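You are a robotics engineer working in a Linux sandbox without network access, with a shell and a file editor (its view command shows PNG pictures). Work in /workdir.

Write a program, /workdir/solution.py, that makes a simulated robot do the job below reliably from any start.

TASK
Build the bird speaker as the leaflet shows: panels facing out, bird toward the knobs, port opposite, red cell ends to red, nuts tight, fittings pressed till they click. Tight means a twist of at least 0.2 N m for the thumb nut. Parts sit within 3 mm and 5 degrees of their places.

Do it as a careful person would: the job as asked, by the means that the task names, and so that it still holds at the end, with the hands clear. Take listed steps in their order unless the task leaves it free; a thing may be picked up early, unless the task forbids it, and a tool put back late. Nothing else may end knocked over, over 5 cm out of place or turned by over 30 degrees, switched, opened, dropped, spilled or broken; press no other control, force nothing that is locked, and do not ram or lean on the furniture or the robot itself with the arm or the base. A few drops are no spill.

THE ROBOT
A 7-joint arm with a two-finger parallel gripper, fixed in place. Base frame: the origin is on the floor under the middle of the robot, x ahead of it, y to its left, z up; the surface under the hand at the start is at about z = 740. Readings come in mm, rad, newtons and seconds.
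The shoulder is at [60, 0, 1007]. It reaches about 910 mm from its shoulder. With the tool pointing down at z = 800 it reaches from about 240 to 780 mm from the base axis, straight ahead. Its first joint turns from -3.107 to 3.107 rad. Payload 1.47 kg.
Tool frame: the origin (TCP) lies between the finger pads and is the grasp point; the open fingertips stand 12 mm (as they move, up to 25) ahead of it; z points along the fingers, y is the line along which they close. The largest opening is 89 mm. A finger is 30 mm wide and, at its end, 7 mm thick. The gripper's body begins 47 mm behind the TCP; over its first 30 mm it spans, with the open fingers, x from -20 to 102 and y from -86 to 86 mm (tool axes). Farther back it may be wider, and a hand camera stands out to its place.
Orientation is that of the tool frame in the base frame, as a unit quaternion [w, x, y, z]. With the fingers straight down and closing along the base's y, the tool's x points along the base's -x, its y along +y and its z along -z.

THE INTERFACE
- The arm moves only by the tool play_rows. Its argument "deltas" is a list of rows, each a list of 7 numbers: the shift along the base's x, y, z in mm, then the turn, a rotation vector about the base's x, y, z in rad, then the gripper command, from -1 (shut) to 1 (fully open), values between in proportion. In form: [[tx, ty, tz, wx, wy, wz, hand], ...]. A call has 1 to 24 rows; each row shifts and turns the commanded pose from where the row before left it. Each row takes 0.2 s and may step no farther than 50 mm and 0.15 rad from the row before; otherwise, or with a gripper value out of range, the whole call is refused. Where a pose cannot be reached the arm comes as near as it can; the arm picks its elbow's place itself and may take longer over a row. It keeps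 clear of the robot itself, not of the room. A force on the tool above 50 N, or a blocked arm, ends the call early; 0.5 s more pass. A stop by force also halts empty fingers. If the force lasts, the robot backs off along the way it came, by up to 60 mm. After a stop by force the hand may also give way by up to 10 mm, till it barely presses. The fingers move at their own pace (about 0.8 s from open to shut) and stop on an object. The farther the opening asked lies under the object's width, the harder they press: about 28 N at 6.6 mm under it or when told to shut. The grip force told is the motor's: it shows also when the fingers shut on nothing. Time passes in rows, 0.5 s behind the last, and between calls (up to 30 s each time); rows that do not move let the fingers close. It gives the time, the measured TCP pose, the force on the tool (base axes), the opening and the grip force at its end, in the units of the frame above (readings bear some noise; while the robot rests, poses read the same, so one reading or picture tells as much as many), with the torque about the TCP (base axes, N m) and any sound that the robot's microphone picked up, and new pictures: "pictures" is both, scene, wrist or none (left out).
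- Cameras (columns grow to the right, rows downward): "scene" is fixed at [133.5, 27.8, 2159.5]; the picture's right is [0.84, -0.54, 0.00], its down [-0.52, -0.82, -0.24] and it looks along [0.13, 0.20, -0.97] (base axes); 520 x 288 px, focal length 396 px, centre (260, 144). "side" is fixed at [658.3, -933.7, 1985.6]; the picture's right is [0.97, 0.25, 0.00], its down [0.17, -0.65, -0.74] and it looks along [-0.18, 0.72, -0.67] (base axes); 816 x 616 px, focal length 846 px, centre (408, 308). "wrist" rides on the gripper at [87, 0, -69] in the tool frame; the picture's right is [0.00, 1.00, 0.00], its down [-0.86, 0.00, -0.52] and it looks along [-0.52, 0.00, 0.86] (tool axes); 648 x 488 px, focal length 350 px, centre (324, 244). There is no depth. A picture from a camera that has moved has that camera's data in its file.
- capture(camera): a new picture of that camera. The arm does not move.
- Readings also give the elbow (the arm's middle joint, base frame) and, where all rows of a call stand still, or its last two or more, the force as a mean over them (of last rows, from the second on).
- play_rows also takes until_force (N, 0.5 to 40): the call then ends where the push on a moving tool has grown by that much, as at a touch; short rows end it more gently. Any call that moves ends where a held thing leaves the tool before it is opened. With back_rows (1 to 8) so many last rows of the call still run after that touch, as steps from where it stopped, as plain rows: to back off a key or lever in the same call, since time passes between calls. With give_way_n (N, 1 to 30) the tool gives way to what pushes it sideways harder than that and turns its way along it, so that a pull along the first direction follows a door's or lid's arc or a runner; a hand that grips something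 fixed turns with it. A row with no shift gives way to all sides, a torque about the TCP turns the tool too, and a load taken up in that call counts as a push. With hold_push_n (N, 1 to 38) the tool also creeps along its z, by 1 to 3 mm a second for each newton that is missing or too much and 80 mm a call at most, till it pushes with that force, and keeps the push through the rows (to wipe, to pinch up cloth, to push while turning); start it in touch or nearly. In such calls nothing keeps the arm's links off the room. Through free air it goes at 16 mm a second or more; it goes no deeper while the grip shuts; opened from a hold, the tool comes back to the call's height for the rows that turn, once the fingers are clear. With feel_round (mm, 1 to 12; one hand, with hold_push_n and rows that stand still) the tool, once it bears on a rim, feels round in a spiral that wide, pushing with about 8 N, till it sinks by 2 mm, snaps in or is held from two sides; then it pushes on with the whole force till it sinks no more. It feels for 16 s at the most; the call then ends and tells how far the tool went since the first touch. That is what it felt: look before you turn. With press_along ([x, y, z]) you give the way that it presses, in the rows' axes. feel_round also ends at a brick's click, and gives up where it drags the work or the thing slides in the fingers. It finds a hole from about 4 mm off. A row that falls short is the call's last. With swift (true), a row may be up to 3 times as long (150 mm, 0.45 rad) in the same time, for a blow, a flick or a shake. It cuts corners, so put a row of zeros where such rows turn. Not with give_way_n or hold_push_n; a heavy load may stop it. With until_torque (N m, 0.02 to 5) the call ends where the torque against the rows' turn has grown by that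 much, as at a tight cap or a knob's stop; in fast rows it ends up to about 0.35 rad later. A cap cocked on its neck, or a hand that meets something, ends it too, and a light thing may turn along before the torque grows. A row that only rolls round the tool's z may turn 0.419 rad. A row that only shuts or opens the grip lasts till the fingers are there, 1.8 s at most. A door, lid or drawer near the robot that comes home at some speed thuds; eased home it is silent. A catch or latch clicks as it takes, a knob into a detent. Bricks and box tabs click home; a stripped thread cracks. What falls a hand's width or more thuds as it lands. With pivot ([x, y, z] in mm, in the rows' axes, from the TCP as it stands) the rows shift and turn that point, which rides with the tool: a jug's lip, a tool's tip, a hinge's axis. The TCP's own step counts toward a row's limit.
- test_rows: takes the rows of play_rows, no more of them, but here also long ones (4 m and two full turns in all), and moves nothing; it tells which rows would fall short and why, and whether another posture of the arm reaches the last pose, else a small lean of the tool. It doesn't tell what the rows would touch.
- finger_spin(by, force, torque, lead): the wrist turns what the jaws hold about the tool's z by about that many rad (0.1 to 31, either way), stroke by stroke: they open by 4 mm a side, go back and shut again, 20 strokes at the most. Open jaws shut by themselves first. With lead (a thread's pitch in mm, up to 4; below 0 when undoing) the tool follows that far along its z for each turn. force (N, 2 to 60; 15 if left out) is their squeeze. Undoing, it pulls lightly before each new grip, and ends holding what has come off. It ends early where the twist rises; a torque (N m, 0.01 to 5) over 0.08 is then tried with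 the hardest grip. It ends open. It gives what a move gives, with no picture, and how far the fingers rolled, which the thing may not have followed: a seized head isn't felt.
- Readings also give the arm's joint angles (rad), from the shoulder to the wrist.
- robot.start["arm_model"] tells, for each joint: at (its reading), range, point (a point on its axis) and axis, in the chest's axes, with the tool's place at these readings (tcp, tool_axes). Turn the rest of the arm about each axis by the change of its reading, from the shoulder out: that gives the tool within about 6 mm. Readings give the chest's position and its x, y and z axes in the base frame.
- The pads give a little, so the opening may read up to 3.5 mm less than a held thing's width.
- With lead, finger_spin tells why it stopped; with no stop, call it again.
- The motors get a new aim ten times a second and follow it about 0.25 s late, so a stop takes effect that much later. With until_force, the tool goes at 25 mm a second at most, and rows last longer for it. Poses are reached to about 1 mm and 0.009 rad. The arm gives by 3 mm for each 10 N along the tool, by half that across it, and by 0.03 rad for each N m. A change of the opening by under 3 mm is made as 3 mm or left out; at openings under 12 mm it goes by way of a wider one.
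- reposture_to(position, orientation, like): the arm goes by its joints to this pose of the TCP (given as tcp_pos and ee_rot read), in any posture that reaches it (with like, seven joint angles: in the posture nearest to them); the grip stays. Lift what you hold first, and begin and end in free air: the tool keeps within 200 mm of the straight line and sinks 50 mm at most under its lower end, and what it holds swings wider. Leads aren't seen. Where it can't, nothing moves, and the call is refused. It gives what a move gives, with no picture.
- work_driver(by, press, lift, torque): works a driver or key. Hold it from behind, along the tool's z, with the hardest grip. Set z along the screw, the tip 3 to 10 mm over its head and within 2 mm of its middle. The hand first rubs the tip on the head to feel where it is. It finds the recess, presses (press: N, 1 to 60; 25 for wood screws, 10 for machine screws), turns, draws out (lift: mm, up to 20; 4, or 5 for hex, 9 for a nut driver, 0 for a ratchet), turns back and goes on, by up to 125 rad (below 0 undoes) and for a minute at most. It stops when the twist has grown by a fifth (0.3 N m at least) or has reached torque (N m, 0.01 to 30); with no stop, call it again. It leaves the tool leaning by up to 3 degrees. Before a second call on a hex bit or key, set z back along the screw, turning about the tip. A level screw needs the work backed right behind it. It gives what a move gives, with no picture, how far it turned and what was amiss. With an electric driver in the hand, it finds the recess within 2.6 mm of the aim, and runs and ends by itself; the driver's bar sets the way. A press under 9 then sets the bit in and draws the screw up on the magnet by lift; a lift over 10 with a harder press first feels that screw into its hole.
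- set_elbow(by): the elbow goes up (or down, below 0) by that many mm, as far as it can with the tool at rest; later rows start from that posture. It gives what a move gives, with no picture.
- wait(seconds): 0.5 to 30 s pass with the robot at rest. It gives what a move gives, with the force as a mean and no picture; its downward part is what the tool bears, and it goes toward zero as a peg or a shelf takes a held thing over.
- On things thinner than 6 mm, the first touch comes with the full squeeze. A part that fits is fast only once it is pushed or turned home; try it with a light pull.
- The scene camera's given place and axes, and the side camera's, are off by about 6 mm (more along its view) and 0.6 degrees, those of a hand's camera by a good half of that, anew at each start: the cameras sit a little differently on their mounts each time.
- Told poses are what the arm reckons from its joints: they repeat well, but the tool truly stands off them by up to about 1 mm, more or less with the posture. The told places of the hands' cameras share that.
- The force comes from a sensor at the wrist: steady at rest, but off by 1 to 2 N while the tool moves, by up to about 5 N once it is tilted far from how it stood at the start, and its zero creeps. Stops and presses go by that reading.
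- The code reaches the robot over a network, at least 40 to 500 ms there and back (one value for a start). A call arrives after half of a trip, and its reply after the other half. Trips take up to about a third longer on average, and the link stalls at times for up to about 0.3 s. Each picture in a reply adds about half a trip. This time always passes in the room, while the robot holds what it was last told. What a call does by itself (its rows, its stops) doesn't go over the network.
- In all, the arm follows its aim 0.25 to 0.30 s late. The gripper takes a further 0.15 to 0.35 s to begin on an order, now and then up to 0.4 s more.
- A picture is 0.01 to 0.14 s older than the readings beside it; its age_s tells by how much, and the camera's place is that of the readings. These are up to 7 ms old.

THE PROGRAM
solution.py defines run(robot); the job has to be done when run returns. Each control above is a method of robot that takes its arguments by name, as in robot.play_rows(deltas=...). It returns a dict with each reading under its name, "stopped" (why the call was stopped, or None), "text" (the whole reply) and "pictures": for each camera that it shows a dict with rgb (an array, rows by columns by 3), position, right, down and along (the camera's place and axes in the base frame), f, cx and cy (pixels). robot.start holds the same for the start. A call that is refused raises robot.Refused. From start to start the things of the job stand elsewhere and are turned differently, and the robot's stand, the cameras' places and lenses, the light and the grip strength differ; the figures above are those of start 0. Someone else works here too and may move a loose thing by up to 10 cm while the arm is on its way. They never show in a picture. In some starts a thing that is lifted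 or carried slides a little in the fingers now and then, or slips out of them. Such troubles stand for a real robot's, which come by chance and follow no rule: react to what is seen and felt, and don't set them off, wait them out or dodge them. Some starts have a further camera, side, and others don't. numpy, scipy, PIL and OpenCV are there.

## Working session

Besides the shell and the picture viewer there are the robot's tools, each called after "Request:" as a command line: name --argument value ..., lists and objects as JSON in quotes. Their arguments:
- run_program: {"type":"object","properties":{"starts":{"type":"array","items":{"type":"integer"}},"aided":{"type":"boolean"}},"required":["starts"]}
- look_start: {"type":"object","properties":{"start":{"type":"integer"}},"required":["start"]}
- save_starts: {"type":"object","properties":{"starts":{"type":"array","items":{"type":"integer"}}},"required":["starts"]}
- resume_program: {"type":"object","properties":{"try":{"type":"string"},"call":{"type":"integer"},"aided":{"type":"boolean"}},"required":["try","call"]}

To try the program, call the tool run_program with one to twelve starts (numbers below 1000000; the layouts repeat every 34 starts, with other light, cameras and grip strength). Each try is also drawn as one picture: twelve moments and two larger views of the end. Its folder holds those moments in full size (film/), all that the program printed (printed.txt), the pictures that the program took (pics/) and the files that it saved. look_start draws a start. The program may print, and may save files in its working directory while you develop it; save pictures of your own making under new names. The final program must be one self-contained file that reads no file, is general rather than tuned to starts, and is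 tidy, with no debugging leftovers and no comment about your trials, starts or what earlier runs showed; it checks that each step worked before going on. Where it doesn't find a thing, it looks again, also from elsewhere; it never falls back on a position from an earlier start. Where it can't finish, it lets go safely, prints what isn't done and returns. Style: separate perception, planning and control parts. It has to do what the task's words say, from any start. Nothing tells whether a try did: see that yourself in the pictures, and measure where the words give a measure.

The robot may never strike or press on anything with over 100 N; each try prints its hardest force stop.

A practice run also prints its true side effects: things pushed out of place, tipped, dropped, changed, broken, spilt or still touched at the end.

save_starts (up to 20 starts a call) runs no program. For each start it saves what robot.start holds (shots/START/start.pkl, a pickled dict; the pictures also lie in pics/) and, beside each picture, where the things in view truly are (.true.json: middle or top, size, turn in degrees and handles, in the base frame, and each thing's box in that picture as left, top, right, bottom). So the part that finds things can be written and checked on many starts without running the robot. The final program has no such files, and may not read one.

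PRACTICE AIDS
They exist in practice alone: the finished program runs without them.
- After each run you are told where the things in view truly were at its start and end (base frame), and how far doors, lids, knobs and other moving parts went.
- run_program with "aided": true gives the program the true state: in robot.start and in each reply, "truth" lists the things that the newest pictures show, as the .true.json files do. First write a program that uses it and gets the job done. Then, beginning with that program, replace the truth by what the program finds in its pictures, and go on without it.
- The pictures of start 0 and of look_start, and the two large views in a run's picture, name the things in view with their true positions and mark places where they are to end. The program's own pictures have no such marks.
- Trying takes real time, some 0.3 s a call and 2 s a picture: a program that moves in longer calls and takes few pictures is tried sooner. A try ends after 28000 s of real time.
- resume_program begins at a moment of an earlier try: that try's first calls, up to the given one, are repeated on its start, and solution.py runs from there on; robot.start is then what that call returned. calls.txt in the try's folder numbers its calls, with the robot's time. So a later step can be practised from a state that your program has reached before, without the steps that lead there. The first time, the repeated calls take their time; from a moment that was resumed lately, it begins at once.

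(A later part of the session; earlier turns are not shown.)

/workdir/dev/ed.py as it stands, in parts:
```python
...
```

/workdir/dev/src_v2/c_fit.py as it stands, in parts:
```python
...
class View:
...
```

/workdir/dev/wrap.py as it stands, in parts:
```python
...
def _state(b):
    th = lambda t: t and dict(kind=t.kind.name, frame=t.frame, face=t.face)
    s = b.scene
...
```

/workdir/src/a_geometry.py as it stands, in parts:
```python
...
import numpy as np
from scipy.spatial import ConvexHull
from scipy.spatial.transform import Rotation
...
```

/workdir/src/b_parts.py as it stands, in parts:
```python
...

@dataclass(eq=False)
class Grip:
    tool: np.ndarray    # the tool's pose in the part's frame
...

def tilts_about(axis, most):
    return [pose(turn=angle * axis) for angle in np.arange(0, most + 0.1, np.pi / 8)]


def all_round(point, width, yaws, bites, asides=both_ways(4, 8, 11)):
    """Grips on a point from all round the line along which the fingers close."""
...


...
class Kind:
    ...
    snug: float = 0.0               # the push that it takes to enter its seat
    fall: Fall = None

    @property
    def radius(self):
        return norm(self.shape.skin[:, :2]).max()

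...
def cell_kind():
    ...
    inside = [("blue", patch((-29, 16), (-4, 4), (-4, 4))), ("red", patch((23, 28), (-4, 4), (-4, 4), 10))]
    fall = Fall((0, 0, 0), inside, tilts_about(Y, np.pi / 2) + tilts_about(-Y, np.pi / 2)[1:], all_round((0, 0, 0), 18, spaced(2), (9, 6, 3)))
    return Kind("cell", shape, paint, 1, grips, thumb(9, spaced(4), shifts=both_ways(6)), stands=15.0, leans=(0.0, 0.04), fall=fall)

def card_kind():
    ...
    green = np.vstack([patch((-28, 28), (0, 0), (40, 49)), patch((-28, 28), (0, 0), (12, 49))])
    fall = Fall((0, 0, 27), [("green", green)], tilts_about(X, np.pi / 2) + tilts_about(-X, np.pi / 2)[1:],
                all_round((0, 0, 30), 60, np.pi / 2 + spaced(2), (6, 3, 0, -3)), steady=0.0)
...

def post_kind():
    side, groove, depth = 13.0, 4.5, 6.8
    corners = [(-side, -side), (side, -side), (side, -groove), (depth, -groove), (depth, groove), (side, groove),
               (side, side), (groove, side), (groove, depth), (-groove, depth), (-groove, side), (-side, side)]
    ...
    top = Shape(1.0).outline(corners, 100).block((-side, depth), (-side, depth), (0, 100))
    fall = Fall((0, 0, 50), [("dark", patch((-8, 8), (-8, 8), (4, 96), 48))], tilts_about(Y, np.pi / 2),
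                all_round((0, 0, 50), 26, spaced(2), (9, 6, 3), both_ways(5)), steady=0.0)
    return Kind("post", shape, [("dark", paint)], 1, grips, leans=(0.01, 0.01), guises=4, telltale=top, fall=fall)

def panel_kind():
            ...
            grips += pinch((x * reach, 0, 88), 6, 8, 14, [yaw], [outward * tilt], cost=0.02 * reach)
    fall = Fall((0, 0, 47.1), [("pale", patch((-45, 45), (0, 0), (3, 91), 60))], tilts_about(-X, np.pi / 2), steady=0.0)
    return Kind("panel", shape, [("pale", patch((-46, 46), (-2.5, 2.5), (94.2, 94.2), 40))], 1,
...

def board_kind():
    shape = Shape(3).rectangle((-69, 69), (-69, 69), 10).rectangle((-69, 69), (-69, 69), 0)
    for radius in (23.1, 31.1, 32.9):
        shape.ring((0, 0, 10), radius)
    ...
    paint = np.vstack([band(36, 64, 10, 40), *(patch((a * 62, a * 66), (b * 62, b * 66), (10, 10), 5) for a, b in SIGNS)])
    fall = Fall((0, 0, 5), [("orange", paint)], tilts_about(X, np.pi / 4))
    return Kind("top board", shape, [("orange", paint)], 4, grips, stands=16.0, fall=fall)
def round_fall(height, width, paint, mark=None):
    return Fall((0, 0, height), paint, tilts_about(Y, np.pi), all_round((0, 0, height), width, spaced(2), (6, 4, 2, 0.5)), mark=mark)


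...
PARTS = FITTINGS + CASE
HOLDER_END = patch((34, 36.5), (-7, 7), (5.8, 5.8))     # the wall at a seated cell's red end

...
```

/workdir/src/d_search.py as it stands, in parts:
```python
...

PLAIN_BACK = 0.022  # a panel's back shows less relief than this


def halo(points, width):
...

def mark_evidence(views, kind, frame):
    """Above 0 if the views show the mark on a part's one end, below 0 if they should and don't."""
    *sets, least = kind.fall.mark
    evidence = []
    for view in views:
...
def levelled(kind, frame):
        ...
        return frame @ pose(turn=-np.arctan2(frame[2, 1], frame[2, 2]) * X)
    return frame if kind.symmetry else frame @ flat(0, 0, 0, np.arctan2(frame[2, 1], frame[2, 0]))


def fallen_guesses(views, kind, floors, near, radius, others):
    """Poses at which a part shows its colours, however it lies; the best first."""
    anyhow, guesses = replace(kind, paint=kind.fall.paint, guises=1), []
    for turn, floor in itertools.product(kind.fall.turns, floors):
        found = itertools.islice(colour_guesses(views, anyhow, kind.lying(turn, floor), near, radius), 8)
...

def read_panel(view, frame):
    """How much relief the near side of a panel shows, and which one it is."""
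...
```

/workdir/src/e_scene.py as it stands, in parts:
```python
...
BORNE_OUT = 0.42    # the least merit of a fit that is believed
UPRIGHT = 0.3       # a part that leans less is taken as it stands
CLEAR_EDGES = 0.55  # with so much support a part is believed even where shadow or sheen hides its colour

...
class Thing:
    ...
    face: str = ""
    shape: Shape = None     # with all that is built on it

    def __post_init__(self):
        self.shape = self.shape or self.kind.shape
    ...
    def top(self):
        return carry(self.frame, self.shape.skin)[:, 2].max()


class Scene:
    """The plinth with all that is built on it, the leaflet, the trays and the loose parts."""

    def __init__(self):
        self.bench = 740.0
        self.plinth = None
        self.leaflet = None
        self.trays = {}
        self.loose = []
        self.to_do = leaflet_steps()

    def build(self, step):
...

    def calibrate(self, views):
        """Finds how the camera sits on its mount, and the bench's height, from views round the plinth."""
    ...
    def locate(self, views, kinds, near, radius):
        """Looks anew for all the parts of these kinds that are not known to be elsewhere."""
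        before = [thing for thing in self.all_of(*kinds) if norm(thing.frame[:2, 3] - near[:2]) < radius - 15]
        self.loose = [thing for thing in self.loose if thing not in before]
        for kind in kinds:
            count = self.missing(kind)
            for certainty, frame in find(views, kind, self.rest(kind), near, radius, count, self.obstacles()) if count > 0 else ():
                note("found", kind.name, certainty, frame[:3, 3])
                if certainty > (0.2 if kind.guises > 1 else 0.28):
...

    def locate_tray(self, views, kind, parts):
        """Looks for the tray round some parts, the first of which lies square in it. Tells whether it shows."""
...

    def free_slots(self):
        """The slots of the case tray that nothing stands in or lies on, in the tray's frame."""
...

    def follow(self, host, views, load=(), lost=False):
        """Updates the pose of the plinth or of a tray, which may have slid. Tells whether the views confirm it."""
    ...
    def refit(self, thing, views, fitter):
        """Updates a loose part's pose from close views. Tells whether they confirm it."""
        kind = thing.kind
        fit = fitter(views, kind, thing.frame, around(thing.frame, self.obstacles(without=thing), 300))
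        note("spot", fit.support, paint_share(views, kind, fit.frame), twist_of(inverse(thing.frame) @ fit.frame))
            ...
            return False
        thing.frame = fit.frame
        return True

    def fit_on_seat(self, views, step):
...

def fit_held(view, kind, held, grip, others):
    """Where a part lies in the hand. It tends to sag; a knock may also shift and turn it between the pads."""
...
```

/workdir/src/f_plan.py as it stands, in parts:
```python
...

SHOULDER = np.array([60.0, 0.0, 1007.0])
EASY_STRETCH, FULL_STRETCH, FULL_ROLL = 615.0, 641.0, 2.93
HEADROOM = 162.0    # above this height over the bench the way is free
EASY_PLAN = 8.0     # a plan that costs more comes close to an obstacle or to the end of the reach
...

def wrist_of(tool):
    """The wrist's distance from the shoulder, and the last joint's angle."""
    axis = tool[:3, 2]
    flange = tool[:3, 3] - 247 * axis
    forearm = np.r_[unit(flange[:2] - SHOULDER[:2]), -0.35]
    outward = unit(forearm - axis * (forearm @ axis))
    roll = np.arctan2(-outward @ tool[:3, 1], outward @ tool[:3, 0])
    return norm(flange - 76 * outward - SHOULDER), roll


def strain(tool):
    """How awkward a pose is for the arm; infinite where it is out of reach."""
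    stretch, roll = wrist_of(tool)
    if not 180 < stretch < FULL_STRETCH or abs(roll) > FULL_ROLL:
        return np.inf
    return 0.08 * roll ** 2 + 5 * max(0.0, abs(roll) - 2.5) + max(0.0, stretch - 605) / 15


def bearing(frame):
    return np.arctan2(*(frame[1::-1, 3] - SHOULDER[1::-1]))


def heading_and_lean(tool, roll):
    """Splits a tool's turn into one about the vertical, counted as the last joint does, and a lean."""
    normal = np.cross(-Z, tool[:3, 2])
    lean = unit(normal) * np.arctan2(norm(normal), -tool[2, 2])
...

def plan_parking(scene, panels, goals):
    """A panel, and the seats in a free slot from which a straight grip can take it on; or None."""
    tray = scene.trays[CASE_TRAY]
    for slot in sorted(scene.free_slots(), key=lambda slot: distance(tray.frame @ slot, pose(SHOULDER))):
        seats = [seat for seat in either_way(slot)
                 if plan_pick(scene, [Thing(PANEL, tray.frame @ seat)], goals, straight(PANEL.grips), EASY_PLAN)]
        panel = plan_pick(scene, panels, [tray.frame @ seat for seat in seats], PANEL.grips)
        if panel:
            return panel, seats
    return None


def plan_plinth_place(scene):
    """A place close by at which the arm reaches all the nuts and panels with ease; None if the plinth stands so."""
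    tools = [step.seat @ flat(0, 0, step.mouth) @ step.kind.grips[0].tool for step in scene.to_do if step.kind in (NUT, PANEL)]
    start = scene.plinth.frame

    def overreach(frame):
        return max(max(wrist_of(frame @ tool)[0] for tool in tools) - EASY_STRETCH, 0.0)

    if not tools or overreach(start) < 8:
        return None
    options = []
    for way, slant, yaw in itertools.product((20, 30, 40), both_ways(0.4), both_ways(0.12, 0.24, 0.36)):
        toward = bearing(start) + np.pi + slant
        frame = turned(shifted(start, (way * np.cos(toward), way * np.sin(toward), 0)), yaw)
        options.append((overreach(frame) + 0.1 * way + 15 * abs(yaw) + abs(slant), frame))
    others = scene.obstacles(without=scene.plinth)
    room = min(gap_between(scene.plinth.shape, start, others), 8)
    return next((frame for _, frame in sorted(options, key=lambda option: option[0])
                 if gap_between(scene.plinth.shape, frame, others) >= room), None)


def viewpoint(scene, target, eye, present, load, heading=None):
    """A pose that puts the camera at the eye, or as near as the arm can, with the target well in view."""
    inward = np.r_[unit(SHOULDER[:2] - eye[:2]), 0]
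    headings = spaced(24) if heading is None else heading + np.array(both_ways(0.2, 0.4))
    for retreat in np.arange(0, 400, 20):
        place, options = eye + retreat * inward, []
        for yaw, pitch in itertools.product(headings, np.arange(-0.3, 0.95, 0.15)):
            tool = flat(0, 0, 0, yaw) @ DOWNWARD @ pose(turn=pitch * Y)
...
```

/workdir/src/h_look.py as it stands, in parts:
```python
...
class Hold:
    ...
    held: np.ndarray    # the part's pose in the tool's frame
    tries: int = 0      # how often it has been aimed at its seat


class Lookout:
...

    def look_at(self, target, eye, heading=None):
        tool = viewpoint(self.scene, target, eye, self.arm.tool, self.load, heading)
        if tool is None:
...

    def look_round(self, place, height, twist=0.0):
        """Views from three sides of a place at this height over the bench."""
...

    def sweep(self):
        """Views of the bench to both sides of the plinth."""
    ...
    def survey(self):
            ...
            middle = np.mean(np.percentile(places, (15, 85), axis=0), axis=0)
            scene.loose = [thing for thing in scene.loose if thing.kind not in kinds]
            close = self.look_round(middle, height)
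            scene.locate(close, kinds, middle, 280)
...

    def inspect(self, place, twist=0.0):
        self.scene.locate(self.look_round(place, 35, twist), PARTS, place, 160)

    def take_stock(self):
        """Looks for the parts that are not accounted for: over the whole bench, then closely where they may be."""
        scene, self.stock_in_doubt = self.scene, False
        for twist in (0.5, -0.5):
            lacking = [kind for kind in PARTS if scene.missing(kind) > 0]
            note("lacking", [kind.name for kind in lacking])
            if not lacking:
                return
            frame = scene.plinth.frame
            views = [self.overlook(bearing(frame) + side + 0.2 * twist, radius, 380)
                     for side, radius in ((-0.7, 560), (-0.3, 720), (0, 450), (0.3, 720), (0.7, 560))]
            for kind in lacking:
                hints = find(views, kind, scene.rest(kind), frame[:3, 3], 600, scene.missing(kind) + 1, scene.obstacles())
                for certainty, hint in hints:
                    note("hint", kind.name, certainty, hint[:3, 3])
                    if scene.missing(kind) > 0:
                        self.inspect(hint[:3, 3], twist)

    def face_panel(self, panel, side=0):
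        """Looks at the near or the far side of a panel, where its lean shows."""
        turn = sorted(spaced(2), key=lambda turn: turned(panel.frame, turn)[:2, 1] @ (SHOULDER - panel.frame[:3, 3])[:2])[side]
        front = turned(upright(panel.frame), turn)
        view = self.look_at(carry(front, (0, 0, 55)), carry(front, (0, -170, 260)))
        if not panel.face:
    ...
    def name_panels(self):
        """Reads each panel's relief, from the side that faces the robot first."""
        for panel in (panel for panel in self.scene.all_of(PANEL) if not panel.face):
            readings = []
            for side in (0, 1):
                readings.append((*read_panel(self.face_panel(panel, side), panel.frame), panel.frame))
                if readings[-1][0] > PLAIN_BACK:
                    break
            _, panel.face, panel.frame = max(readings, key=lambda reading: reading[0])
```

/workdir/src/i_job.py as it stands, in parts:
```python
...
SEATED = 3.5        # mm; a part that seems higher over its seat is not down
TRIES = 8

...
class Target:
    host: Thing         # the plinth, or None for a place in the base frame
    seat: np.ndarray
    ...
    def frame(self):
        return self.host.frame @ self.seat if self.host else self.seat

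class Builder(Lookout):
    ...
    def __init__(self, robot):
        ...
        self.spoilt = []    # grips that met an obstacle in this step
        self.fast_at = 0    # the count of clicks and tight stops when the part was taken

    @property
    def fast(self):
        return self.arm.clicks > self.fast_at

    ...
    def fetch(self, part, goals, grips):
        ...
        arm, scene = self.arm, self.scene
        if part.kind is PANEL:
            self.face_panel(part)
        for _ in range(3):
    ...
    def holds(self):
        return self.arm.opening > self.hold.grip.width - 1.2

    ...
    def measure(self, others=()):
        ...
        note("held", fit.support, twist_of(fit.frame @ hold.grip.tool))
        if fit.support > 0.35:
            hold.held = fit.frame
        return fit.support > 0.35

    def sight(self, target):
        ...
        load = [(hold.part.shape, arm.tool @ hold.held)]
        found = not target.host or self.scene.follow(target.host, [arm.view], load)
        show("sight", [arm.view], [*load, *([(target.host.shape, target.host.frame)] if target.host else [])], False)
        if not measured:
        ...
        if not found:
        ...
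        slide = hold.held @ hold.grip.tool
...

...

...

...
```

View /workdir/v/m.png

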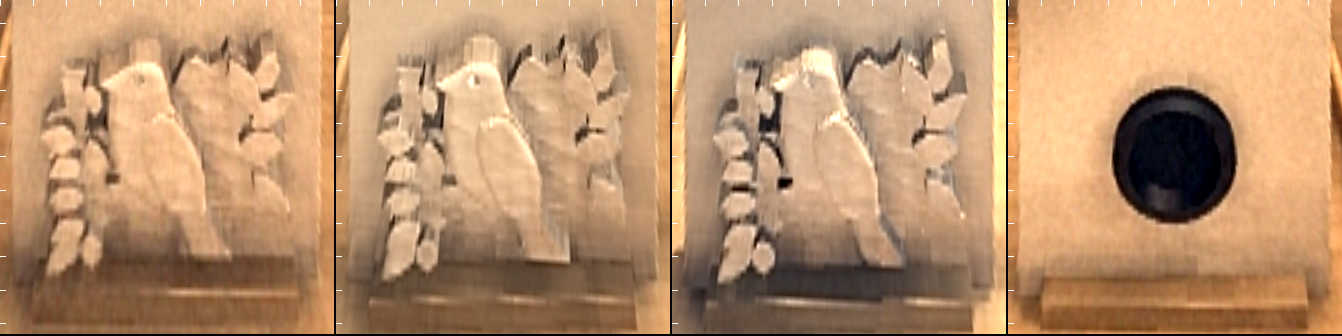

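```bash
cd /workdir && cp -r src dev/src_v3 && cat > /tmp/e1.py <<'EOF'
exec(open('/workdir/dev/ed.py').read())
# ---------------- parts
cut('b','def tilts_about(axis, most):','def all_round(','''def about(axis, *angles):
    return [pose(turn=angle * axis) for angle in angles]


def tilts_about(axis, least, most):
    return about(axis, *np.arange(least, most + 0.1, np.pi / 8))


''')
cut('b','@dataclass(eq=False)\nclass Fall:','@dataclass(eq=False)\nclass Kind:','''def relief_grips(width):
    """Grips with a corner of the fingertips on the relief of a panel that lies on its back."""
    lying = pose(turn=-np.pi / 2 * X)
    grips = pinch(carry(lying, (0, -4, 47.1)), 3, width, 10, spaced(2), both_ways(0.4, 0.5, 0.6, 0.7, 0.8), floor=3.5, aside=12)
    return [replace(grip, tool=inverse(lying) @ grip.tool) for grip in grips]


@dataclass(eq=False)
class Fall:
    """What it takes to find a part that has fallen, and to set it upright again."""
    middle: tuple
    paint: list         # colours that it shows from any side
    turns: list         # the ways in which it may lie
    rests: list         # those in which it lies on a level floor, other than upright
    releases: list      # those in which it may be let go, the best first
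    grips: list = field(default_factory=list)
    mark: tuple = None  # two sets of points on one of its ends, and how far their colours differ at least


''')
sub('b','''    fall: Fall = None

''','''    fall: Fall = None
    slots: list = ()                # what holds it upright in its tray
    slot_depth: float = 0.0

''')
sub('b','''    fall = Fall((0, 0, 0), inside, tilts_about(Y, np.pi / 2) + tilts_about(-Y, np.pi / 2)[1:], all_round((0, 0, 0), 18, spaced(2), (9, 6, 3)))
''','''    fall = Fall((0, 0, 0), inside, tilts_about(Y, -np.pi / 2, np.pi / 2), [], about(Y, 0), all_round((0, 0, 0), 18, spaced(2), (9, 6, 3)))
''')
cut('b','    fall = Fall((0, 0, 27)','\n\ndef post_kind','''    fall = Fall((0, 0, 27), [("green", green)], tilts_about(X, -np.pi / 2, np.pi / 2), about(X, -np.pi / 2, np.pi / 2),
                about(X, np.pi / 2, np.pi / 4), all_round((0, 0, 30), 60, np.pi / 2 + spaced(2), (6, 3, 0.5)))
    return Kind("amplifier card", shape, [("green", green)], 1, pinch((0, 0, 46), 8, 1.6, 20, spaced(2)),
                thumb(51, np.pi / 4 + spaced(4)), leans=(0.05, 0.02), guises=2, telltale=shape, snug=12.0, fall=fall,
                slots=[CARD_SLOT], slot_depth=CARD_SLOT_DEPTH)
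''')
cut('b','    fall = Fall((0, 0, 50)','    return Kind("post"','''    fall = Fall((0, 0, 50), [("dark", patch((-8, 8), (-8, 8), (4, 96), 48))], tilts_about(Y, 0, np.pi / 2), about(Y, np.pi / 2),
                about(Y, 0, np.pi, np.pi / 2), all_round((0, 0, 50), 26, spaced(2), (9, 6, 3), both_ways(5)))
''')
cut('b','    fall = Fall((0, 0, 47.1)','\n\ndef board_kind','''    fall = Fall((0, 0, 47.1), [("pale", patch((-45, 45), (0, 0), (3, 91), 60))], tilts_about(X, -np.pi / 2, 0),
                about(X, -np.pi / 2), about(X, -np.pi / 4, -np.pi / 2))
    return Kind("panel", shape, [("pale", patch((-46, 46), (-2.5, 2.5), (94.2, 94.2), 40))], 1,
                tipping(grips, 0.06, 0.12, 0.18, 0.24, 0.3), leans=(0.06, 0.0), fall=fall, slots=PANEL_SLOTS, slot_depth=PANEL_SLOT_DEPTH)
''')
sub('b','tilts_about(X, np.pi / 4))','tilts_about(X, 0, np.pi / 4), [], about(X, 0), grips)')
sub('b','''    return Fall((0, 0, height), paint, tilts_about(Y, np.pi), all_round((0, 0, height), width, spaced(2), (6, 4, 2, 0.5)), mark=mark)
''','''    return Fall((0, 0, height), paint, tilts_about(Y, 0, np.pi), about(Y, np.pi / 2, np.pi), about(Y, 0, 0.3, np.pi / 2, np.pi),
                all_round((0, 0, height), width, spaced(2), (6, 4, 2, 0.5)), mark)
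''')
sub('b','HOLDER_END = ','RELIEF_GRIPS = {"port": relief_grips(37), "rosette": relief_grips(70), "bird": relief_grips(72)}\nHOLDER_END = ')
# ---------------- search
sub('d','def mark_evidence(','''def fit_lying(views, kind, guess, others):
    """Fits a part that lies still on a level floor."""
    pivot = inverse(guess) @ pose(carry(guess, kind.fall.middle))
    for shift, turn in ((6, 0.2), (2, 0.05)):
        fit = fit_shape(views, kind.shape, guess, [shift, shift, 0.4, 0.02, 0.02, turn], around(guess, others, 350), 0.5 * shift + 1, pivot)
        guess = fit.frame
    return Fit(levelled(kind, fit.frame), fit.support)


def mark_evidence(''')
sub('d','''    *sets, least = kind.fall.mark
''','''    if kind.fall.mark is None:
        return 0.0
    *sets, least = kind.fall.mark
''')
sub('d','''    return frame if kind.symmetry else frame @ flat(0, 0, 0, np.arctan2(frame[2, 1], frame[2, 0]))''',
'''    return frame if kind.symmetry else frame @ flat(0, 0, 0, np.arctan2(-frame[2, 1], -frame[2, 0]))''')
sub('d','''def fallen_guesses(views, kind, floors, near, radius, others):
    """Poses at which a part shows its colours, however it lies; the best first."""''','''def fallen_guesses(views, kind, ways, floors, near, radius, others):
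    """Poses at which a part shows its colours, lying in one of these ways; the best first."""''')
sub('d','itertools.product(kind.fall.turns, floors)','itertools.product(ways, floors)')
cut('d','def read_panel(',None,'''def relief_of(view, frame, shift=(0, 0)):
    """The lightness round the middle of a panel's face, by angle and radius."""
    radius, angle = np.meshgrid(np.arange(4.0, 35, 2), spaced(96))
    disc = np.dstack([shift[0] + radius * np.cos(angle), np.full(radius.shape, -5.5), shift[1] + 47 + radius * np.sin(angle)])
    return np.log(view.sample(view.smooth, view.project(carry(frame, disc))).mean(axis=2) + 8)


def read_panel(view, frame):
    """How much relief the near side of a panel shows, and which one it is."""
    readings = []
    for shift in itertools.product(range(-4, 5), range(-8, 9)):
        light = relief_of(view, frame, shift)
        waves = np.square(np.abs(np.fft.rfft(light[:, 4:], axis=0)) / len(light)).mean(axis=1)
        readings.append((np.sqrt(waves[3:].sum()), np.median(light[:, 11:]) - np.median(light[:, :7]),
                         (waves[8] + waves[16]) / waves[3:].sum()))
    relief, dark_middle, eightfold = np.transpose(readings)
    note("panel", relief.min(), dark_middle.max(), eightfold.max())
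    return relief.min(), "port" if dark_middle.max() > 0.5 else "rosette" if eightfold.max() > 0.27 else "bird"


def carving(view, frame):
    """Where a panel's face shows edges, as a picture at one pixel to the millimetre."""
    x, z = np.meshgrid(np.arange(-42.0, 43), np.arange(5.0, 90))
    light = np.log(view.sample(view.smooth, view.project(carry(frame, np.dstack([x, np.full(x.shape, -8.0), z])))).mean(axis=2) + 8)
    return cv2.GaussianBlur(np.sqrt(np.hypot(*np.gradient(light))), (0, 0), 1.5)


def same_carving(first, second):
    return cv2.matchTemplate(first, second[6:-6, 6:-6], cv2.TM_CCOEFF_NORMED).max()


def spun(frame, angle):
    """A panel's pose, turned in its own plane."""
    return frame @ pose(PANEL.fall.middle, angle * Y) @ pose(np.negative(PANEL.fall.middle))
''')
# ---------------- scene
sub('e','''    shape: Shape = None     # with all that is built on it
''','''    shape: Shape = None     # with all that is built on it
    carving: np.ndarray = None
''')
sub('e','''        return carry(self.frame, self.shape.skin)[:, 2].max()
''','''        return carry(self.frame, self.shape.skin)[:, 2].max()

    @property
    def middle(self):
        return carry(self.frame, self.kind.fall.middle)

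    @property
    def fallen(self):
        return tilt_of(self.frame) > UPRIGHT
''')
sub('e','''        self.loose = []
''','''        self.loose = []
        self.lost = []      # parts as they were last known
''')
sub('e','''    def calibrate(self, views):''','''    def tray_of(self, kind):
        return self.trays[CASE_TRAY if kind in CASE else FITTINGS_TRAY]

    def floor_at(self, point):
        """The height of the level surface under a point."""
        def within(thing, half_sizes, centre=(0, 0)):
            return (np.abs(carry(inverse(thing.frame), point)[:2] - centre) < half_sizes).all()

        if within(self.plinth, (69, 69)) and all(step.kind is not BOARD for step in self.to_do):
            return self.bench + BOX_TOP
        if within(self.plinth, (77, 100), (0, -23)):
            return self.bench + DECK
        return self.bench + TRAY_FLOOR * any(within(tray, (130, 145)) for tray in self.trays.values())

    def calibrate(self, views):''')
sub('e','''    def locate_tray(self''','''    def search(self, views, kind, near, radius):
        """Fits of a part that may lie anyhow round a place, each with its merit; the best first."""
        others = self.obstacles()
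        floors = {self.floor_at(near + offset) for offset in band(0, radius + 10, 0, 60)}
        standing = {self.rest(kind)[2, 3], *(() if kind.slots else (kind.lying(np.eye(4), floor)[2, 3] for floor in floors))}
        level = [fit_close(views, kind, frame, around(frame, others, 300))
                 for height in standing for _, frame in find(views, kind, flat(0, 0, height), near, radius, 1, others)]
        level += [fit_lying(views, kind, guess, others)
                  for guess in fallen_guesses(views, kind, kind.fall.rests, floors, near, radius, others)[:8]]
        heights = {*(floor + 2 for floor in floors), self.bench + 18}
        free = [fit_fallen(views, kind, guess, others)
                for guess in fallen_guesses(views, kind, kind.fall.turns, heights, near, radius, others)[:12]]
        ranked = []
        for fit in level + free:
            points = carry(fit.frame, kind.shape.skin)
            hovering = points[:, 2].min() - self.floor_at(points.mean(axis=0))
            worth = merit(views, kind, fit) + np.clip(mark_evidence(views, kind, fit.frame), -0.1, 0.1)
            if hovering > -9 and not overlaps(kind.shape, fit.frame, others):
                ranked.append((worth + 0.07 * (any(fit is other for other in level) and abs(hovering) < 1.5), fit.frame))
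        return sorted(ranked, key=lambda entry: -entry[0])

    def lose(self, thing):
        self.loose = [other for other in self.loose if other is not thing]
        self.lost.append(thing)

    def retrieve(self, views, kind, near, radius):
        """Looks round a place for a lost part. Gives it if it shows."""
        ranked = self.search(views, kind, near, radius)
        for worth, frame in ranked[:4]: note("search", kind.name, worth, carry(frame, kind.fall.middle).round(1), np.degrees(tilt_of(frame)))
        if not ranked or ranked[0][0] < BORNE_OUT + 0.05:
            return None
        part = Thing(kind, ranked[0][1])
        show("found", views, [(kind.shape, part.frame)])
        former = min((thing for thing in self.lost if thing.kind is kind), key=lambda thing: distance(thing.frame, part.frame), default=part)
        self.lost = [thing for thing in self.lost if thing is not former]
        if kind is PANEL and part.fallen:
            read_fallen_panel(views, part, former, self.obstacles())
        if kind is POST and part.fallen:
            part.frame = min(part.frame, end_for_end(kind, part.frame), key=lambda frame: distance(frame, former.frame))
        self.loose.append(part)
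        return part

    def review(self, views, near, radius):
        """Checks the parts thought to lie round a place, and looks there for lost ones. Gives those that it finds."""
        for thing in [thing for thing in self.loose if norm(thing.middle[:2] - near[:2]) < radius - 15]:
            if not self.refit(thing, views, fit_leaning if thing.kind is PANEL else fit_standing):
                self.lose(thing)
        found = [self.retrieve(views, kind, near, radius) for kind in PARTS for _ in range(self.missing(kind))]
        return [part for part in found if part]

    def locate_tray(self''')
cut('e','    def free_slots(self):','    def follow(','''    def free_slots(self, kind):
        """The kind's slots that nothing stands in or lies on."""
        things = [(thing.shape, thing.frame) for thing in self.loose]
        slots = [self.tray_of(kind).frame @ slot for slot in kind.slots]
        return [slot for slot in slots if gap_between(kind.shape, slot, things) > 2]

''')
sub('e','''        kind = thing.kind
        fit = fitter(''','''        kind, fitter = thing.kind, fit_loose if thing.fallen else fitter
        fit = fitter(''')
sub('e','''        thing.frame = fit.frame
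        return True
''','''        thing.frame = levelled(kind, fit.frame) if thing.fallen else fit.frame
        return True
''')
sub('e','def fit_held(','''def read_fallen_panel(views, panel, former, others):
    """Makes out which side of a fallen panel is up, and which edge is its top."""
    view = max(views, key=lambda view: abs(unit(view.eye - panel.middle) @ panel.frame[:3, 1]))
    frame = min(either_way(panel.frame), key=lambda frame: (view.eye - panel.middle) @ frame[:3, 1])
    fits = [fit_loose(views, PANEL, spun(frame, angle), around(frame, others, 350)) for angle in spaced(4)]
    relief, face = read_panel(view, fits[0].frame)
    scores = [fit.support - 0.0002 * distance(fit.frame, former.frame) for fit in fits]
    if relief > PLAIN_BACK and face == "bird" and former.carving is not None:
        likes = [np.mean([same_carving(carving(view, fit.frame), former.carving) for view in views]) for fit in fits]
        note("carving", np.array(likes))
        scores = np.add(scores, likes)
    note("fallen panel", np.array([fit.support for fit in fits]), relief, face)
    frame = fits[np.argmax(scores)].frame
    panel.frame, panel.face = (frame, face) if relief > PLAIN_BACK else (either_way(frame)[1], former.face)
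    panel.carving = former.carving


def fit_held(''')
EOF
python3 /tmp/e1.py && grep -n "locate(" src/*.py
```

```text
src/e_scene.py:95:    def locate(self, views, kinds, near, radius):
src/h_look.py:112:            scene.locate(views, [kind for kind in kinds if kind is not CARD], centre, 520)
src/h_look.py:119:            scene.locate(close, kinds, middle, 280)
src/h_look.py:126:        self.scene.locate(self.look_round(place, 35, twist), PARTS, place, 160)
```

```bash
cd /workdir && cat > /tmp/e2.py <<'EOF'
exec(open('/workdir/dev/ed.py').read())
sub('d','''    return frame if kind.symmetry else frame @ flat(0, 0, 0, np.arctan2(-frame[2, 1], -frame[2, 0]))''',
'''    if kind.symmetry or abs(frame[2, 2]) > np.cos(UPRIGHT):
        return frame
    return frame @ flat(0, 0, 0, np.arctan2(-frame[2, 1], -frame[2, 0]))''')
sub('e','''UPRIGHT = 0.3       # a part that leans less is taken as it stands
''','')
sub('d','''PLAIN_BACK = 0.022  # a panel's back shows less relief than this
''','''PLAIN_BACK = 0.022  # a panel's back shows less relief than this
UPRIGHT = 0.3       # a part that leans less is taken as it stands
''')
cut('e','        """Looks anew for all the parts of these kinds','        for kind in kinds:','''        """Looks anew for all the parts of these kinds, as they stand in their tray."""
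        self.loose = [thing for thing in self.loose if thing.kind not in kinds]
''')
cut('e','''            count = self.missing(kind)
            for certainty''','                note("found"','''            for certainty, frame in find(views, kind, self.rest(kind), near, radius, self.missing(kind), self.obstacles()):
''')
sub('h','''            scene.loose = [thing for thing in scene.loose if thing.kind not in kinds]
''','')
# ---------------- planning
sub('f','''SHOULDER = np.array([60.0, 0.0, 1007.0])
''','''SHOULDER = np.array([60.0, 0.0, 1007.0])
UPPER_ARM, FOREARM, WRIST_OFFSET = 297.7, 351.2, 76.0
''')
cut('f','def wrist_of(tool):','def bearing(','''def wrist_of(tool):
    """The wrist's distance from the shoulder, and the last joint's angle."""
    axis = tool[:3, 2]
    flange = tool[:3, 3] - WRIST * axis - SHOULDER
    ahead = unit(flange * (1, 1, 0))
    span = norm(flange - WRIST_OFFSET * ahead)
    bend = np.arccos(min((span ** 2 + FOREARM ** 2 - UPPER_ARM ** 2) / (2 * span * FOREARM), 1))
    slope = np.arcsin(flange[2] / span) - bend - 0.22
    forearm = np.cos(slope) * ahead + np.sin(slope) * Z
    outward = unit(forearm - axis * (forearm @ axis))
    return norm(flange - WRIST_OFFSET * outward), np.arctan2(-outward @ tool[:3, 1], outward @ tool[:3, 0])


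def strain(tool):
    """How awkward a pose is for the arm; infinite where it is out of reach."""
    tilt = np.pi - tilt_of(tool)
    if tilt > FULL_TILT:
        return np.inf
    stretch, roll = wrist_of(tool)
    if not 180 < stretch < FULL_STRETCH or abs(roll) > FULL_ROLL:
        return np.inf
    return 0.08 * roll ** 2 + 5 * max(0.0, abs(roll) - 2.5) + max(0.0, stretch - 605) / 15 + 4 * max(0.0, tilt - 0.8)


''')
sub('f','EASY_STRETCH, FULL_STRETCH, FULL_ROLL = 615.0, 641.0, 2.93','EASY_STRETCH, FULL_STRETCH, FULL_ROLL, FULL_TILT = 615.0, 641.0, 2.93, 1.22')
cut('f','def plan_parking(','def plan_plinth_place','''def plan_parking(scene, panels, goals):
    """A panel, and the seats in a free slot from which a straight grip can take it on; or None."""
    for slot in sorted(scene.free_slots(PANEL), key=lambda slot: distance(slot, pose(SHOULDER))):
        seats = [seat for seat in either_way(slot) if plan_pick(scene, [Thing(PANEL, seat)], goals, straight(PANEL.grips), EASY_PLAN)]
        panel = plan_pick(scene, panels, seats, PANEL.grips)
        if panel:
            return panel, seats
    return None


def open_places(scene, count=8):
    """The roomiest places within easy reach, in the trays and on the strip of bench between them."""
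    first, second = (carry(tray.frame, np.outer(np.linspace(-100, 100, 9), Y)) for tray in scene.trays.values())
    points = np.vstack([first + share * (second - first) for share in np.linspace(-0.15, 1.15, 40)])
    taken = cKDTree(np.vstack([carry(frame, shape.skin)[:, :2] for shape, frame in scene.obstacles()]))
    worth = np.minimum(taken.query(points[:, :2])[0], 45) - 0.1 * np.abs(norm(points[:, :2] - SHOULDER[:2]) - 520)
    places = []
    for point in points[np.argsort(-worth)]:
        if len(places) < count and scene.floor_at(point) < scene.bench + DECK and all(norm(point - other) > 45 for other in places):
            places.append(point)
    return places


def berths(scene, kind):
    """Sets of poses in which a part can be put down; the best set first."""
    if kind.slots:
        yield [seat for slot in scene.free_slots(kind) for seat in either_way(slot)]
    places, drop = open_places(scene), 1.0 if kind is POST else 6.0
    for turn in kind.fall.releases:
        poses = [flat(*place[:2], 0, bearing(pose(place)) + yaw) @ kind.lying(turn, scene.floor_at(place) + drop)
                 for place in places for yaw in spaced(8)]
        yield [frame for frame in poses if gap_between(kind.shape, frame, around(frame, scene.obstacles(), 400)) > 4]


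def plan_righting(scene, part):
    """Grips, and the best set of berths to which one of them takes a fallen part; or None."""
    kind, others = part.kind, scene.obstacles(without=part)
    grips = RELIEF_GRIPS[part.face] if kind is PANEL else kind.fall.grips
    for goals in berths(scene, kind):
        if plan_transfer(kind, part.frame, goals, others, scene.bench, grips):
            return goals, grips
    return None


''')
sub('a','from scipy.spatial import ConvexHull','from scipy.spatial import ConvexHull, cKDTree')
cut('f','def viewpoint(',None,'''def viewpoint(scene, target, eye, present, load, heading, headroom):
    """A pose that puts the camera at the eye, or as near as the arm can, with the target well in view."""
    inward, hand = np.r_[unit(SHOULDER[:2] - eye[:2]), 0], hand_shape(round(FULL_OPENING))
    headings = spaced(24) if heading is None else heading + np.array(both_ways(0.2, 0.4))
    for retreat in np.arange(0, 400, 20):
        place, options = eye + retreat * inward, []
        for yaw, pitch in itertools.product(headings, np.arange(-0.3, 0.95, 0.15)):
            tool = flat(0, 0, 0, yaw) @ DOWNWARD @ pose(turn=pitch * Y)
            tool[:3, 3] = place - carry(tool, CAMERA[:3, 3])
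            right, down, along = carry(inverse(tool @ CAMERA), target)
            aside = np.hypot(right / along, down / along + 0.12)
            if along > 0 and aside < 0.3:
                cost = strain(tool) + 4 * aside + abs(pitch) + 0.3 * angle_between(tool, present)
                options.append((cost, tool))
        for cost, tool in sorted(options, key=lambda option: option[0]):
            height = lowest(tool, load) - scene.bench
            if np.isfinite(cost) and height > headroom and all(
                    gap_between(hand, above, scene.obstacles(), 25) >= 25 for above in [tool, *climb(tool, HEADROOM - height)]):
                return tool
        eye = eye + (5 if headroom == HEADROOM else 15) * Z
    return None
''')
# ---------------- looking
sub('h','''    def look_at(self, target, eye, heading=None):
        tool = viewpoint(self.scene, target, eye, self.arm.tool, self.load, heading)''','''    def look_at(self, target, eye, heading=None, headroom=HEADROOM):
        tool = viewpoint(self.scene, target, eye, self.arm.tool, self.load, heading, headroom)''')
cut('h','    def look_round(','    def sweep(','''    def look_round(self, place, height, twist=0.0, far=300.0, headroom=HEADROOM):
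        """Views from three sides of a place at this height over the bench."""
        target = np.r_[place[:2], self.scene.bench + height]
        toward = np.arctan2(*(SHOULDER - target)[1::-1]) + twist
        eyes = [target + far * np.array([0.433 * np.cos(toward + turn), 0.433 * np.sin(toward + turn), 1]) for turn in (-1.9, 0, 1.9)]
        return [self.look_at(target, eye, headroom=headroom) for eye in eyes]

''')
cut('h','    def inspect(','    def face_panel','''    def inspect(self, place, twist=0.0):
        """Brings what is known of a place up to date. What turns up there is looked at more closely."""
        scene = self.scene
        for part in scene.review(self.look_round(place, 35, twist), place, 160):
            if part.fallen or abs(part.frame[2, 3] - scene.rest(part.kind)[2, 3]) > 1.5 or part.kind.fall.mark:
                views = self.look_round(part.middle, part.middle[2] - scene.bench, twist, 135 + part.kind.radius, 35)
                scene.lose(part)
                scene.retrieve(views, part.kind, part.middle, 15 + part.kind.radius / 2)

    def take_stock(self):
        """Looks for the parts that are not accounted for: over the whole bench, then closely where they may be."""
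        scene, self.stock_in_doubt = self.scene, False
        for twist in (0.5, -0.5):
            lacking = [kind for kind in PARTS if scene.missing(kind) > 0]
            note("lacking", [kind.name for kind in lacking])
            if not lacking:
                return
            frame = scene.plinth.frame
            views = [self.overlook(bearing(frame) + side + 0.2 * twist, radius, 380)
                     for side, radius in ((-0.7, 560), (-0.3, 720), (0, 450), (0.3, 720), (0.7, 560))]
            for kind in lacking:
                for place in scene.hints(views, kind):
                    if scene.missing(kind) > 0:
                        self.inspect(place, twist)

''')
sub('e','    def lose(self, thing):','''    def hints(self, views, kind):
        """Places anywhere on the bench at which a lost part may lie; the likeliest first."""
        near, others = self.plinth.frame[:3, 3], self.obstacles()
        guesses = [frame for _, frame in find(views, kind, self.rest(kind), near, 600, self.missing(kind) + 1, others)]
        guesses += fallen_guesses(views, kind, kind.fall.turns[::2], [self.bench + 5], near, 600, others)[:8]
        fits = [fit_fallen(views, kind, guess, others) for guess in guesses]
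        places = []
        for fit in sorted(fits, key=lambda fit: -merit(views, kind, fit) - 0.1 * fit.support):
            place = carry(fit.frame, kind.fall.middle)
            if all(norm(place - other) > 100 for other in places):
                note("hint", kind.name, merit(views, kind, fit), fit.support, place)
                places.append(place)
        return places[:self.missing(kind) + 1]

    def lose(self, thing):''')
sub('h','''            _, panel.face, panel.frame = max(readings, key=lambda reading: reading[0])''','''            _, panel.face, panel.frame, panel.carving = max(readings, key=lambda reading: reading[0])''')
sub('h','''                readings.append((*read_panel(self.face_panel(panel, side), panel.frame), panel.frame))''',
'''                view = self.face_panel(panel, side)
                readings.append((*read_panel(view, panel.frame), panel.frame, carving(view, panel.frame)))''')
sub('h','''self.scene.all_of(PANEL) if not panel.face):''','''self.scene.all_of(PANEL) if not panel.face and not panel.fallen):''')
# ---------------- job
sub('i','TRIES = 8','TRIES = 12')
sub('i','''    host: Thing         # the plinth, or None for a place in the base frame''','''    host: Thing         # the plinth or a tray''')
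sub('i','self.host.frame @ self.seat if self.host else self.seat','self.host.frame @ self.seat')
sub('i','''        self.fast_at = 0    # the count of clicks and tight stops when the part was taken
''','''        self.fast_at = 0    # the count of clicks when the part was taken
        self.tight = False
''')
sub('i','return self.arm.clicks > self.fast_at','return self.tight or self.arm.clicks > self.fast_at')
sub('i','''                arm.clicks += 1
''','''                self.tight = True
''')
sub('i','self.spoilt, self.fast_at, setback = [], self.arm.clicks, None','self.spoilt, self.fast_at, self.tight, setback = [], self.arm.clicks, False, None')
sub('i','''        if part.kind is PANEL:
            self.face_panel(part)''','''        if part.kind is PANEL and not part.fallen:
            self.face_panel(part)''')
sub('i','return self.arm.opening > self.hold.grip.width - 1.2','return -1.2 < self.arm.opening - self.hold.grip.width < 3')
sub('i','''        if fit.support > 0.35:
            hold.held = fit.frame
        return fit.support > 0.35
''','''        shows = fit.support > (0.2 if distance(fit.frame, hold.held) < 1 else 0.35)
        if shows:
            hold.held = fit.frame
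        return shows
''')
sub('i','found = not target.host or self.scene.follow','found = self.scene.follow')
sub('i','[*load, *([(target.host.shape, target.host.frame)] if target.host else [])]','[*load, (target.host.shape, target.host.frame)]')
sub('i','''            raise Setback("the plinth is not where it was seen")
        slide''','''            raise Setback(f"the {target.host.kind.name} is not where it was seen")
        slide''')
sub('i','if attempt == 3 or kind is PANEL and height > target.mouth - 15 and hold.tries < 2:','if attempt == 3 or kind is PANEL and height > target.mouth - 15 > 0 and hold.tries < 2:')
cut('i','    def set_in_slot(','    def draw_plinth_closer','''    def set_in_slot(self, seat):
        part = self.hold.part
        tray = self.scene.tray_of(part.kind)
        target = Target(tray, inverse(tray.frame) @ seat, part.kind.slot_depth)
        self.hold.slotted += 1
        self.aim_at(target)
        self.insert(target)
        self.press_home(target)
        part.frame = self.arm.tool @ self.hold.held
        self.let_go()
        self.scene.loose.append(part)

    def lay_down(self, goal):
        """Lowers the part till it touches, lets go and looks how it has come to lie."""
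        arm, hold = self.arm, self.hold
        self.travel(shifted(goal, 30 * Z) @ inverse(hold.held), look=True)
        self.measure()
        tool = goal @ inverse(hold.held)
        arm.settle(shifted(tool, 12 * Z), within=0.8)
        arm.zero()
        arm.feel([shifted(tool, -9 * Z)], 3.5, stride=1.5)
        hold.part.frame = arm.tool @ hold.held
        note("laid", twist_of(inverse(goal) @ hold.part.frame), arm.force)
        self.scene.lose(self.let_go())
        self.inspect(hold.part.middle)

    def put_down(self):
        """Puts the part in the hand down, upright if the grip allows it."""
        scene, hold, kind = self.scene, self.hold, self.hold.part.kind
        for goals in itertools.islice(berths(scene, kind), int(hold.slotted > 1), None):
            goal = plan_goal(scene, kind, hold.grip, hold.held, goals)
            if goal is not None:
                return self.set_in_slot(goal) if kind.slots and tilt_of(goal) < UPRIGHT else self.lay_down(goal)
        return self.lay_down(resting_place(scene, kind, self.arm.tool @ hold.held))

    def right(self, part):
        """Takes a fallen part and puts it down upright, or at least nearer to it."""
        plan = plan_righting(self.scene, part)
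        if plan is None:
            raise Setback(f"the fallen {part.kind.name} cannot be taken up", part.middle)
        self.fetch(part, *plan)
        self.put_down()

''')
sub('h','''    tries: int = 0      # how often it has been aimed at its seat
''','''    tries: int = 0      # how often it has been aimed at its seat
    slotted: int = 0    # and at a slot in its tray
''')
sub('f','def plan_righting(','''def resting_place(scene, kind, frame):
    """Where a part can be put down just as it is turned."""
    place = open_places(scene)[0]
    return flat(*place[:2], 0) @ kind.lying(pose(turn=turn_of(frame)), scene.floor_at(place) + 6)


def plan_righting(''')
sub('i','''            self.take_stock()
        if kind is PANEL:
            self.name_panels()''','''            self.take_stock()
        for _ in range(6):
            fallen = [part for part in scene.loose if part.fallen]
            if fallen:
                self.right(fallen[0])
        if kind is PANEL:
            self.name_panels()''')
sub('i','if part.face == step.face]','if part.face == step.face and not part.fallen]')
cut('i','''                self.park(*parking)''','    def bring(','''                self.set_in_slot(self.fetch(*parking, PANEL.grips))
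                return parking[0], straight(grips)
        return plan_pick(scene, parts, goals, grips) or parts[0], grips

''')
cut('i','        goal = plan_goal(scene, step.kind, hold.grip, hold.held, goals) if hold','        self.hold.tries += 1\n        target','''        usable = hold and hold.part.kind is step.kind and hold.part.face == step.face and not hold.part.fallen and hold.tries < 2
        goal = plan_goal(scene, step.kind, hold.grip, hold.held, goals) if usable else None
        if goal is None:
            if hold:
                self.put_down()
            if abs(arm.swivel) > 1.5:
                self.limber_up()
            part, grips = self.choose(step, goals)
            goal = self.fetch(part, goals, grips)
''')
sub('i','''            arm.relax()
            self.screw_on(target.frame, THREAD)
        elif not self.fast:
            self.press_home(target)
        self.let_go()
''','''            arm.relax()
            self.hold = None
            self.screw_on(target.frame, THREAD)
            arm.move(climb(arm.aim, 45), stride=15, look=True)
        else:
            if not self.fast:
                self.press_home(target)
            self.let_go()
''')
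sub('i','''            place, self.hold = arm.tool[:3, 3], None
''','''            self.hold.part.frame = arm.tool @ self.hold.held
            scene.lose(self.hold.part)
            place, self.hold = arm.tool[:3, 3], None
''')
EOF
python3 /tmp/e2.py && sed -i 's/face=t.face)/face=t.face, carving=t.carving)/' dev/wrap.py && python3 dev/build.py && grep -n "hold.tries\|tries" src/i_job.py
```

```text
173:            if attempt == 3 or kind is PANEL and height > target.mouth - 15 > 0 and hold.tries < 2:
332:        usable = hold and hold.part.kind is step.kind and hold.part.face == step.face and not hold.part.fallen and hold.tries < 2
341:        self.hold.tries += 1
```

```bash
cd /workdir && cat > /tmp/e3.py <<'EOF'
exec(open('/workdir/dev/ed.py').read())
cut('i','        usable = hold and','        if goal is None:','''        goal = plan_goal(scene, step.kind, hold.grip, hold.held, goals) if hold and hold.tries < AIMS else None
''')
sub('i','TRIES = 12','TRIES = 12          # at a step\nAIMS = 2            # at the seat, before the part is put down and taken anew')
sub('i','hold.tries < 2:','hold.tries < AIMS:')
sub('i','''        self.hold.slotted += 1
''','''        self.hold.tries, self.hold.slotted = AIMS, self.hold.slotted + 1
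''')
sub('i','''        arm, hold = self.arm, self.hold
        self.travel(shifted(goal, 30''','''        arm, hold = self.arm, self.hold
        hold.tries = AIMS
        self.travel(shifted(goal, 30''')
sub('i','''        frame = self.find_on_seat(step) if not self.hold and scene.missing(kind) > 0 else None
        limit = step.catch + SEATED
''','''        limit = step.catch + SEATED
        scene.loose = [part for part in scene.loose if distance(part.frame, scene.plinth.frame @ step.seat) > limit]
        frame = self.find_on_seat(step) if not self.hold and scene.missing(kind) > 0 else None
''')
EOF
python3 /tmp/e3.py && cat > dev/x4.py <<'EOF'

# practice only: drops parts on purpose and lets the program set them upright again
def _drop(self, part, rng):
    arm, scene = self.arm, self.scene
    self.fetch(part, twins(part.kind, part.frame), part.kind.grips)
    rise = rng.uniform(50, 150)
    arm.move(climb(arm.aim, rise))
    if rng.random() < 0.3:
        arm.move(self.way_up(arm.aim))
        arm.move([shifted(arm.aim, rng.uniform(0.1, 0.45) * (scene.plinth.frame - arm.aim)[:3, 3] * (1, 1, 0))])
    outward = np.r_[unit(SHOULDER[:2] - arm.aim[:2, 3]), 0]
    arm.set_hand(self.hold.grip.width + 4)
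    step = shifted(pose(turn=rng.normal(size=3) * 0.015), 2 * Z + rng.normal(size=3) * 1.5 * (1, 1, 0) + outward)
    P = [arm.aim]
    for _ in range(4): P.append(shifted(pose(turn=turn_of(step)) @ shifted(P[-1], -P[-1][:3, 3]), P[-1][:3, 3] + step[:3, 3]))
    arm.play(P[1:]); arm.open_to(0)
    note("DROPPED", part.kind.name, part.face, rise)
def _test(self):
    arm, scene = self.arm, self.scene
    rng = np.random.default_rng(int(abs(arm.tool[0, 3] * 100)) + SEED)
    if not scene.plinth: self.persist(self.survey)
    checkpoint(self, scene.to_do[0])
    if any(n in ("port", "bird", "rosette") for n in DROPS): self.persist(self.name_panels)
    for name in DROPS:
        parts = [p for p in scene.loose if name in (p.kind.name, p.face) and not p.fallen]
        if not parts: continue
        part = min(parts, key=lambda p: distance(p.frame, pose(SHOULDER))); kind = part.kind
        try: _drop(self, part, rng)
        except Setback as e:
            note("TEST no drop", e); self.recover(e)
            if self.hold: self.persist(self.put_down)
            continue
        state_ = {"first": True}
        def act():
            if state_.pop("first", False): raise Setback("dropped")
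            if self.hold: self.put_down()
            if scene.missing(kind) > 0: self.take_stock()
            if scene.missing(kind) > 0: raise Setback("not seen")
            for _ in range(4):
                fallen = [p for p in scene.loose if p.fallen]
                if not fallen: break
                self.right(fallen[0])
            if scene.missing(kind) > 0 or any(p.fallen for p in scene.loose): raise Setback("still fallen")
        ok = self.persist(act)
        note("TEST", name, ok); print(name[:4], "ok" if ok else "FAIL", end="; ")
        if not ok:
            if self.hold: self.arm.move(self.way_up(arm.aim)); self.let_go()
            for p in [p for p in scene.loose if p.fallen]: scene.lose(p)
            for k in PARTS:
                for _ in range(scene.missing(k)): scene.to_do.remove([s for s in scene.to_do if s.kind is k][-1])
    arm.move(self.way_up(arm.aim))
Builder.run = _test
_print = print
def print(*a, **k):
    if not (a and str(a[0]).startswith("Setback")): _print(*a, **k)
TRIES = 4
EOF
cat > dev/mk4.sh <<'EOF'
#!/bin/bash
# mk4.sh SEED "name,name" [build args]
cd /workdir; s=$1; d=$2; shift 2
(cat dev/x4.py; echo "SEED=$s; DROPS='$d'.split(',')") > /tmp/x4.py; python3 dev/build.py --extra /tmp/x4.py "$@"
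EOF
chmod +x dev/mk4.sh; dev/mk4.sh 1 "post,knob,thumb nut,loudspeaker,amplifier card,grille"
```

```text
(no output)
```

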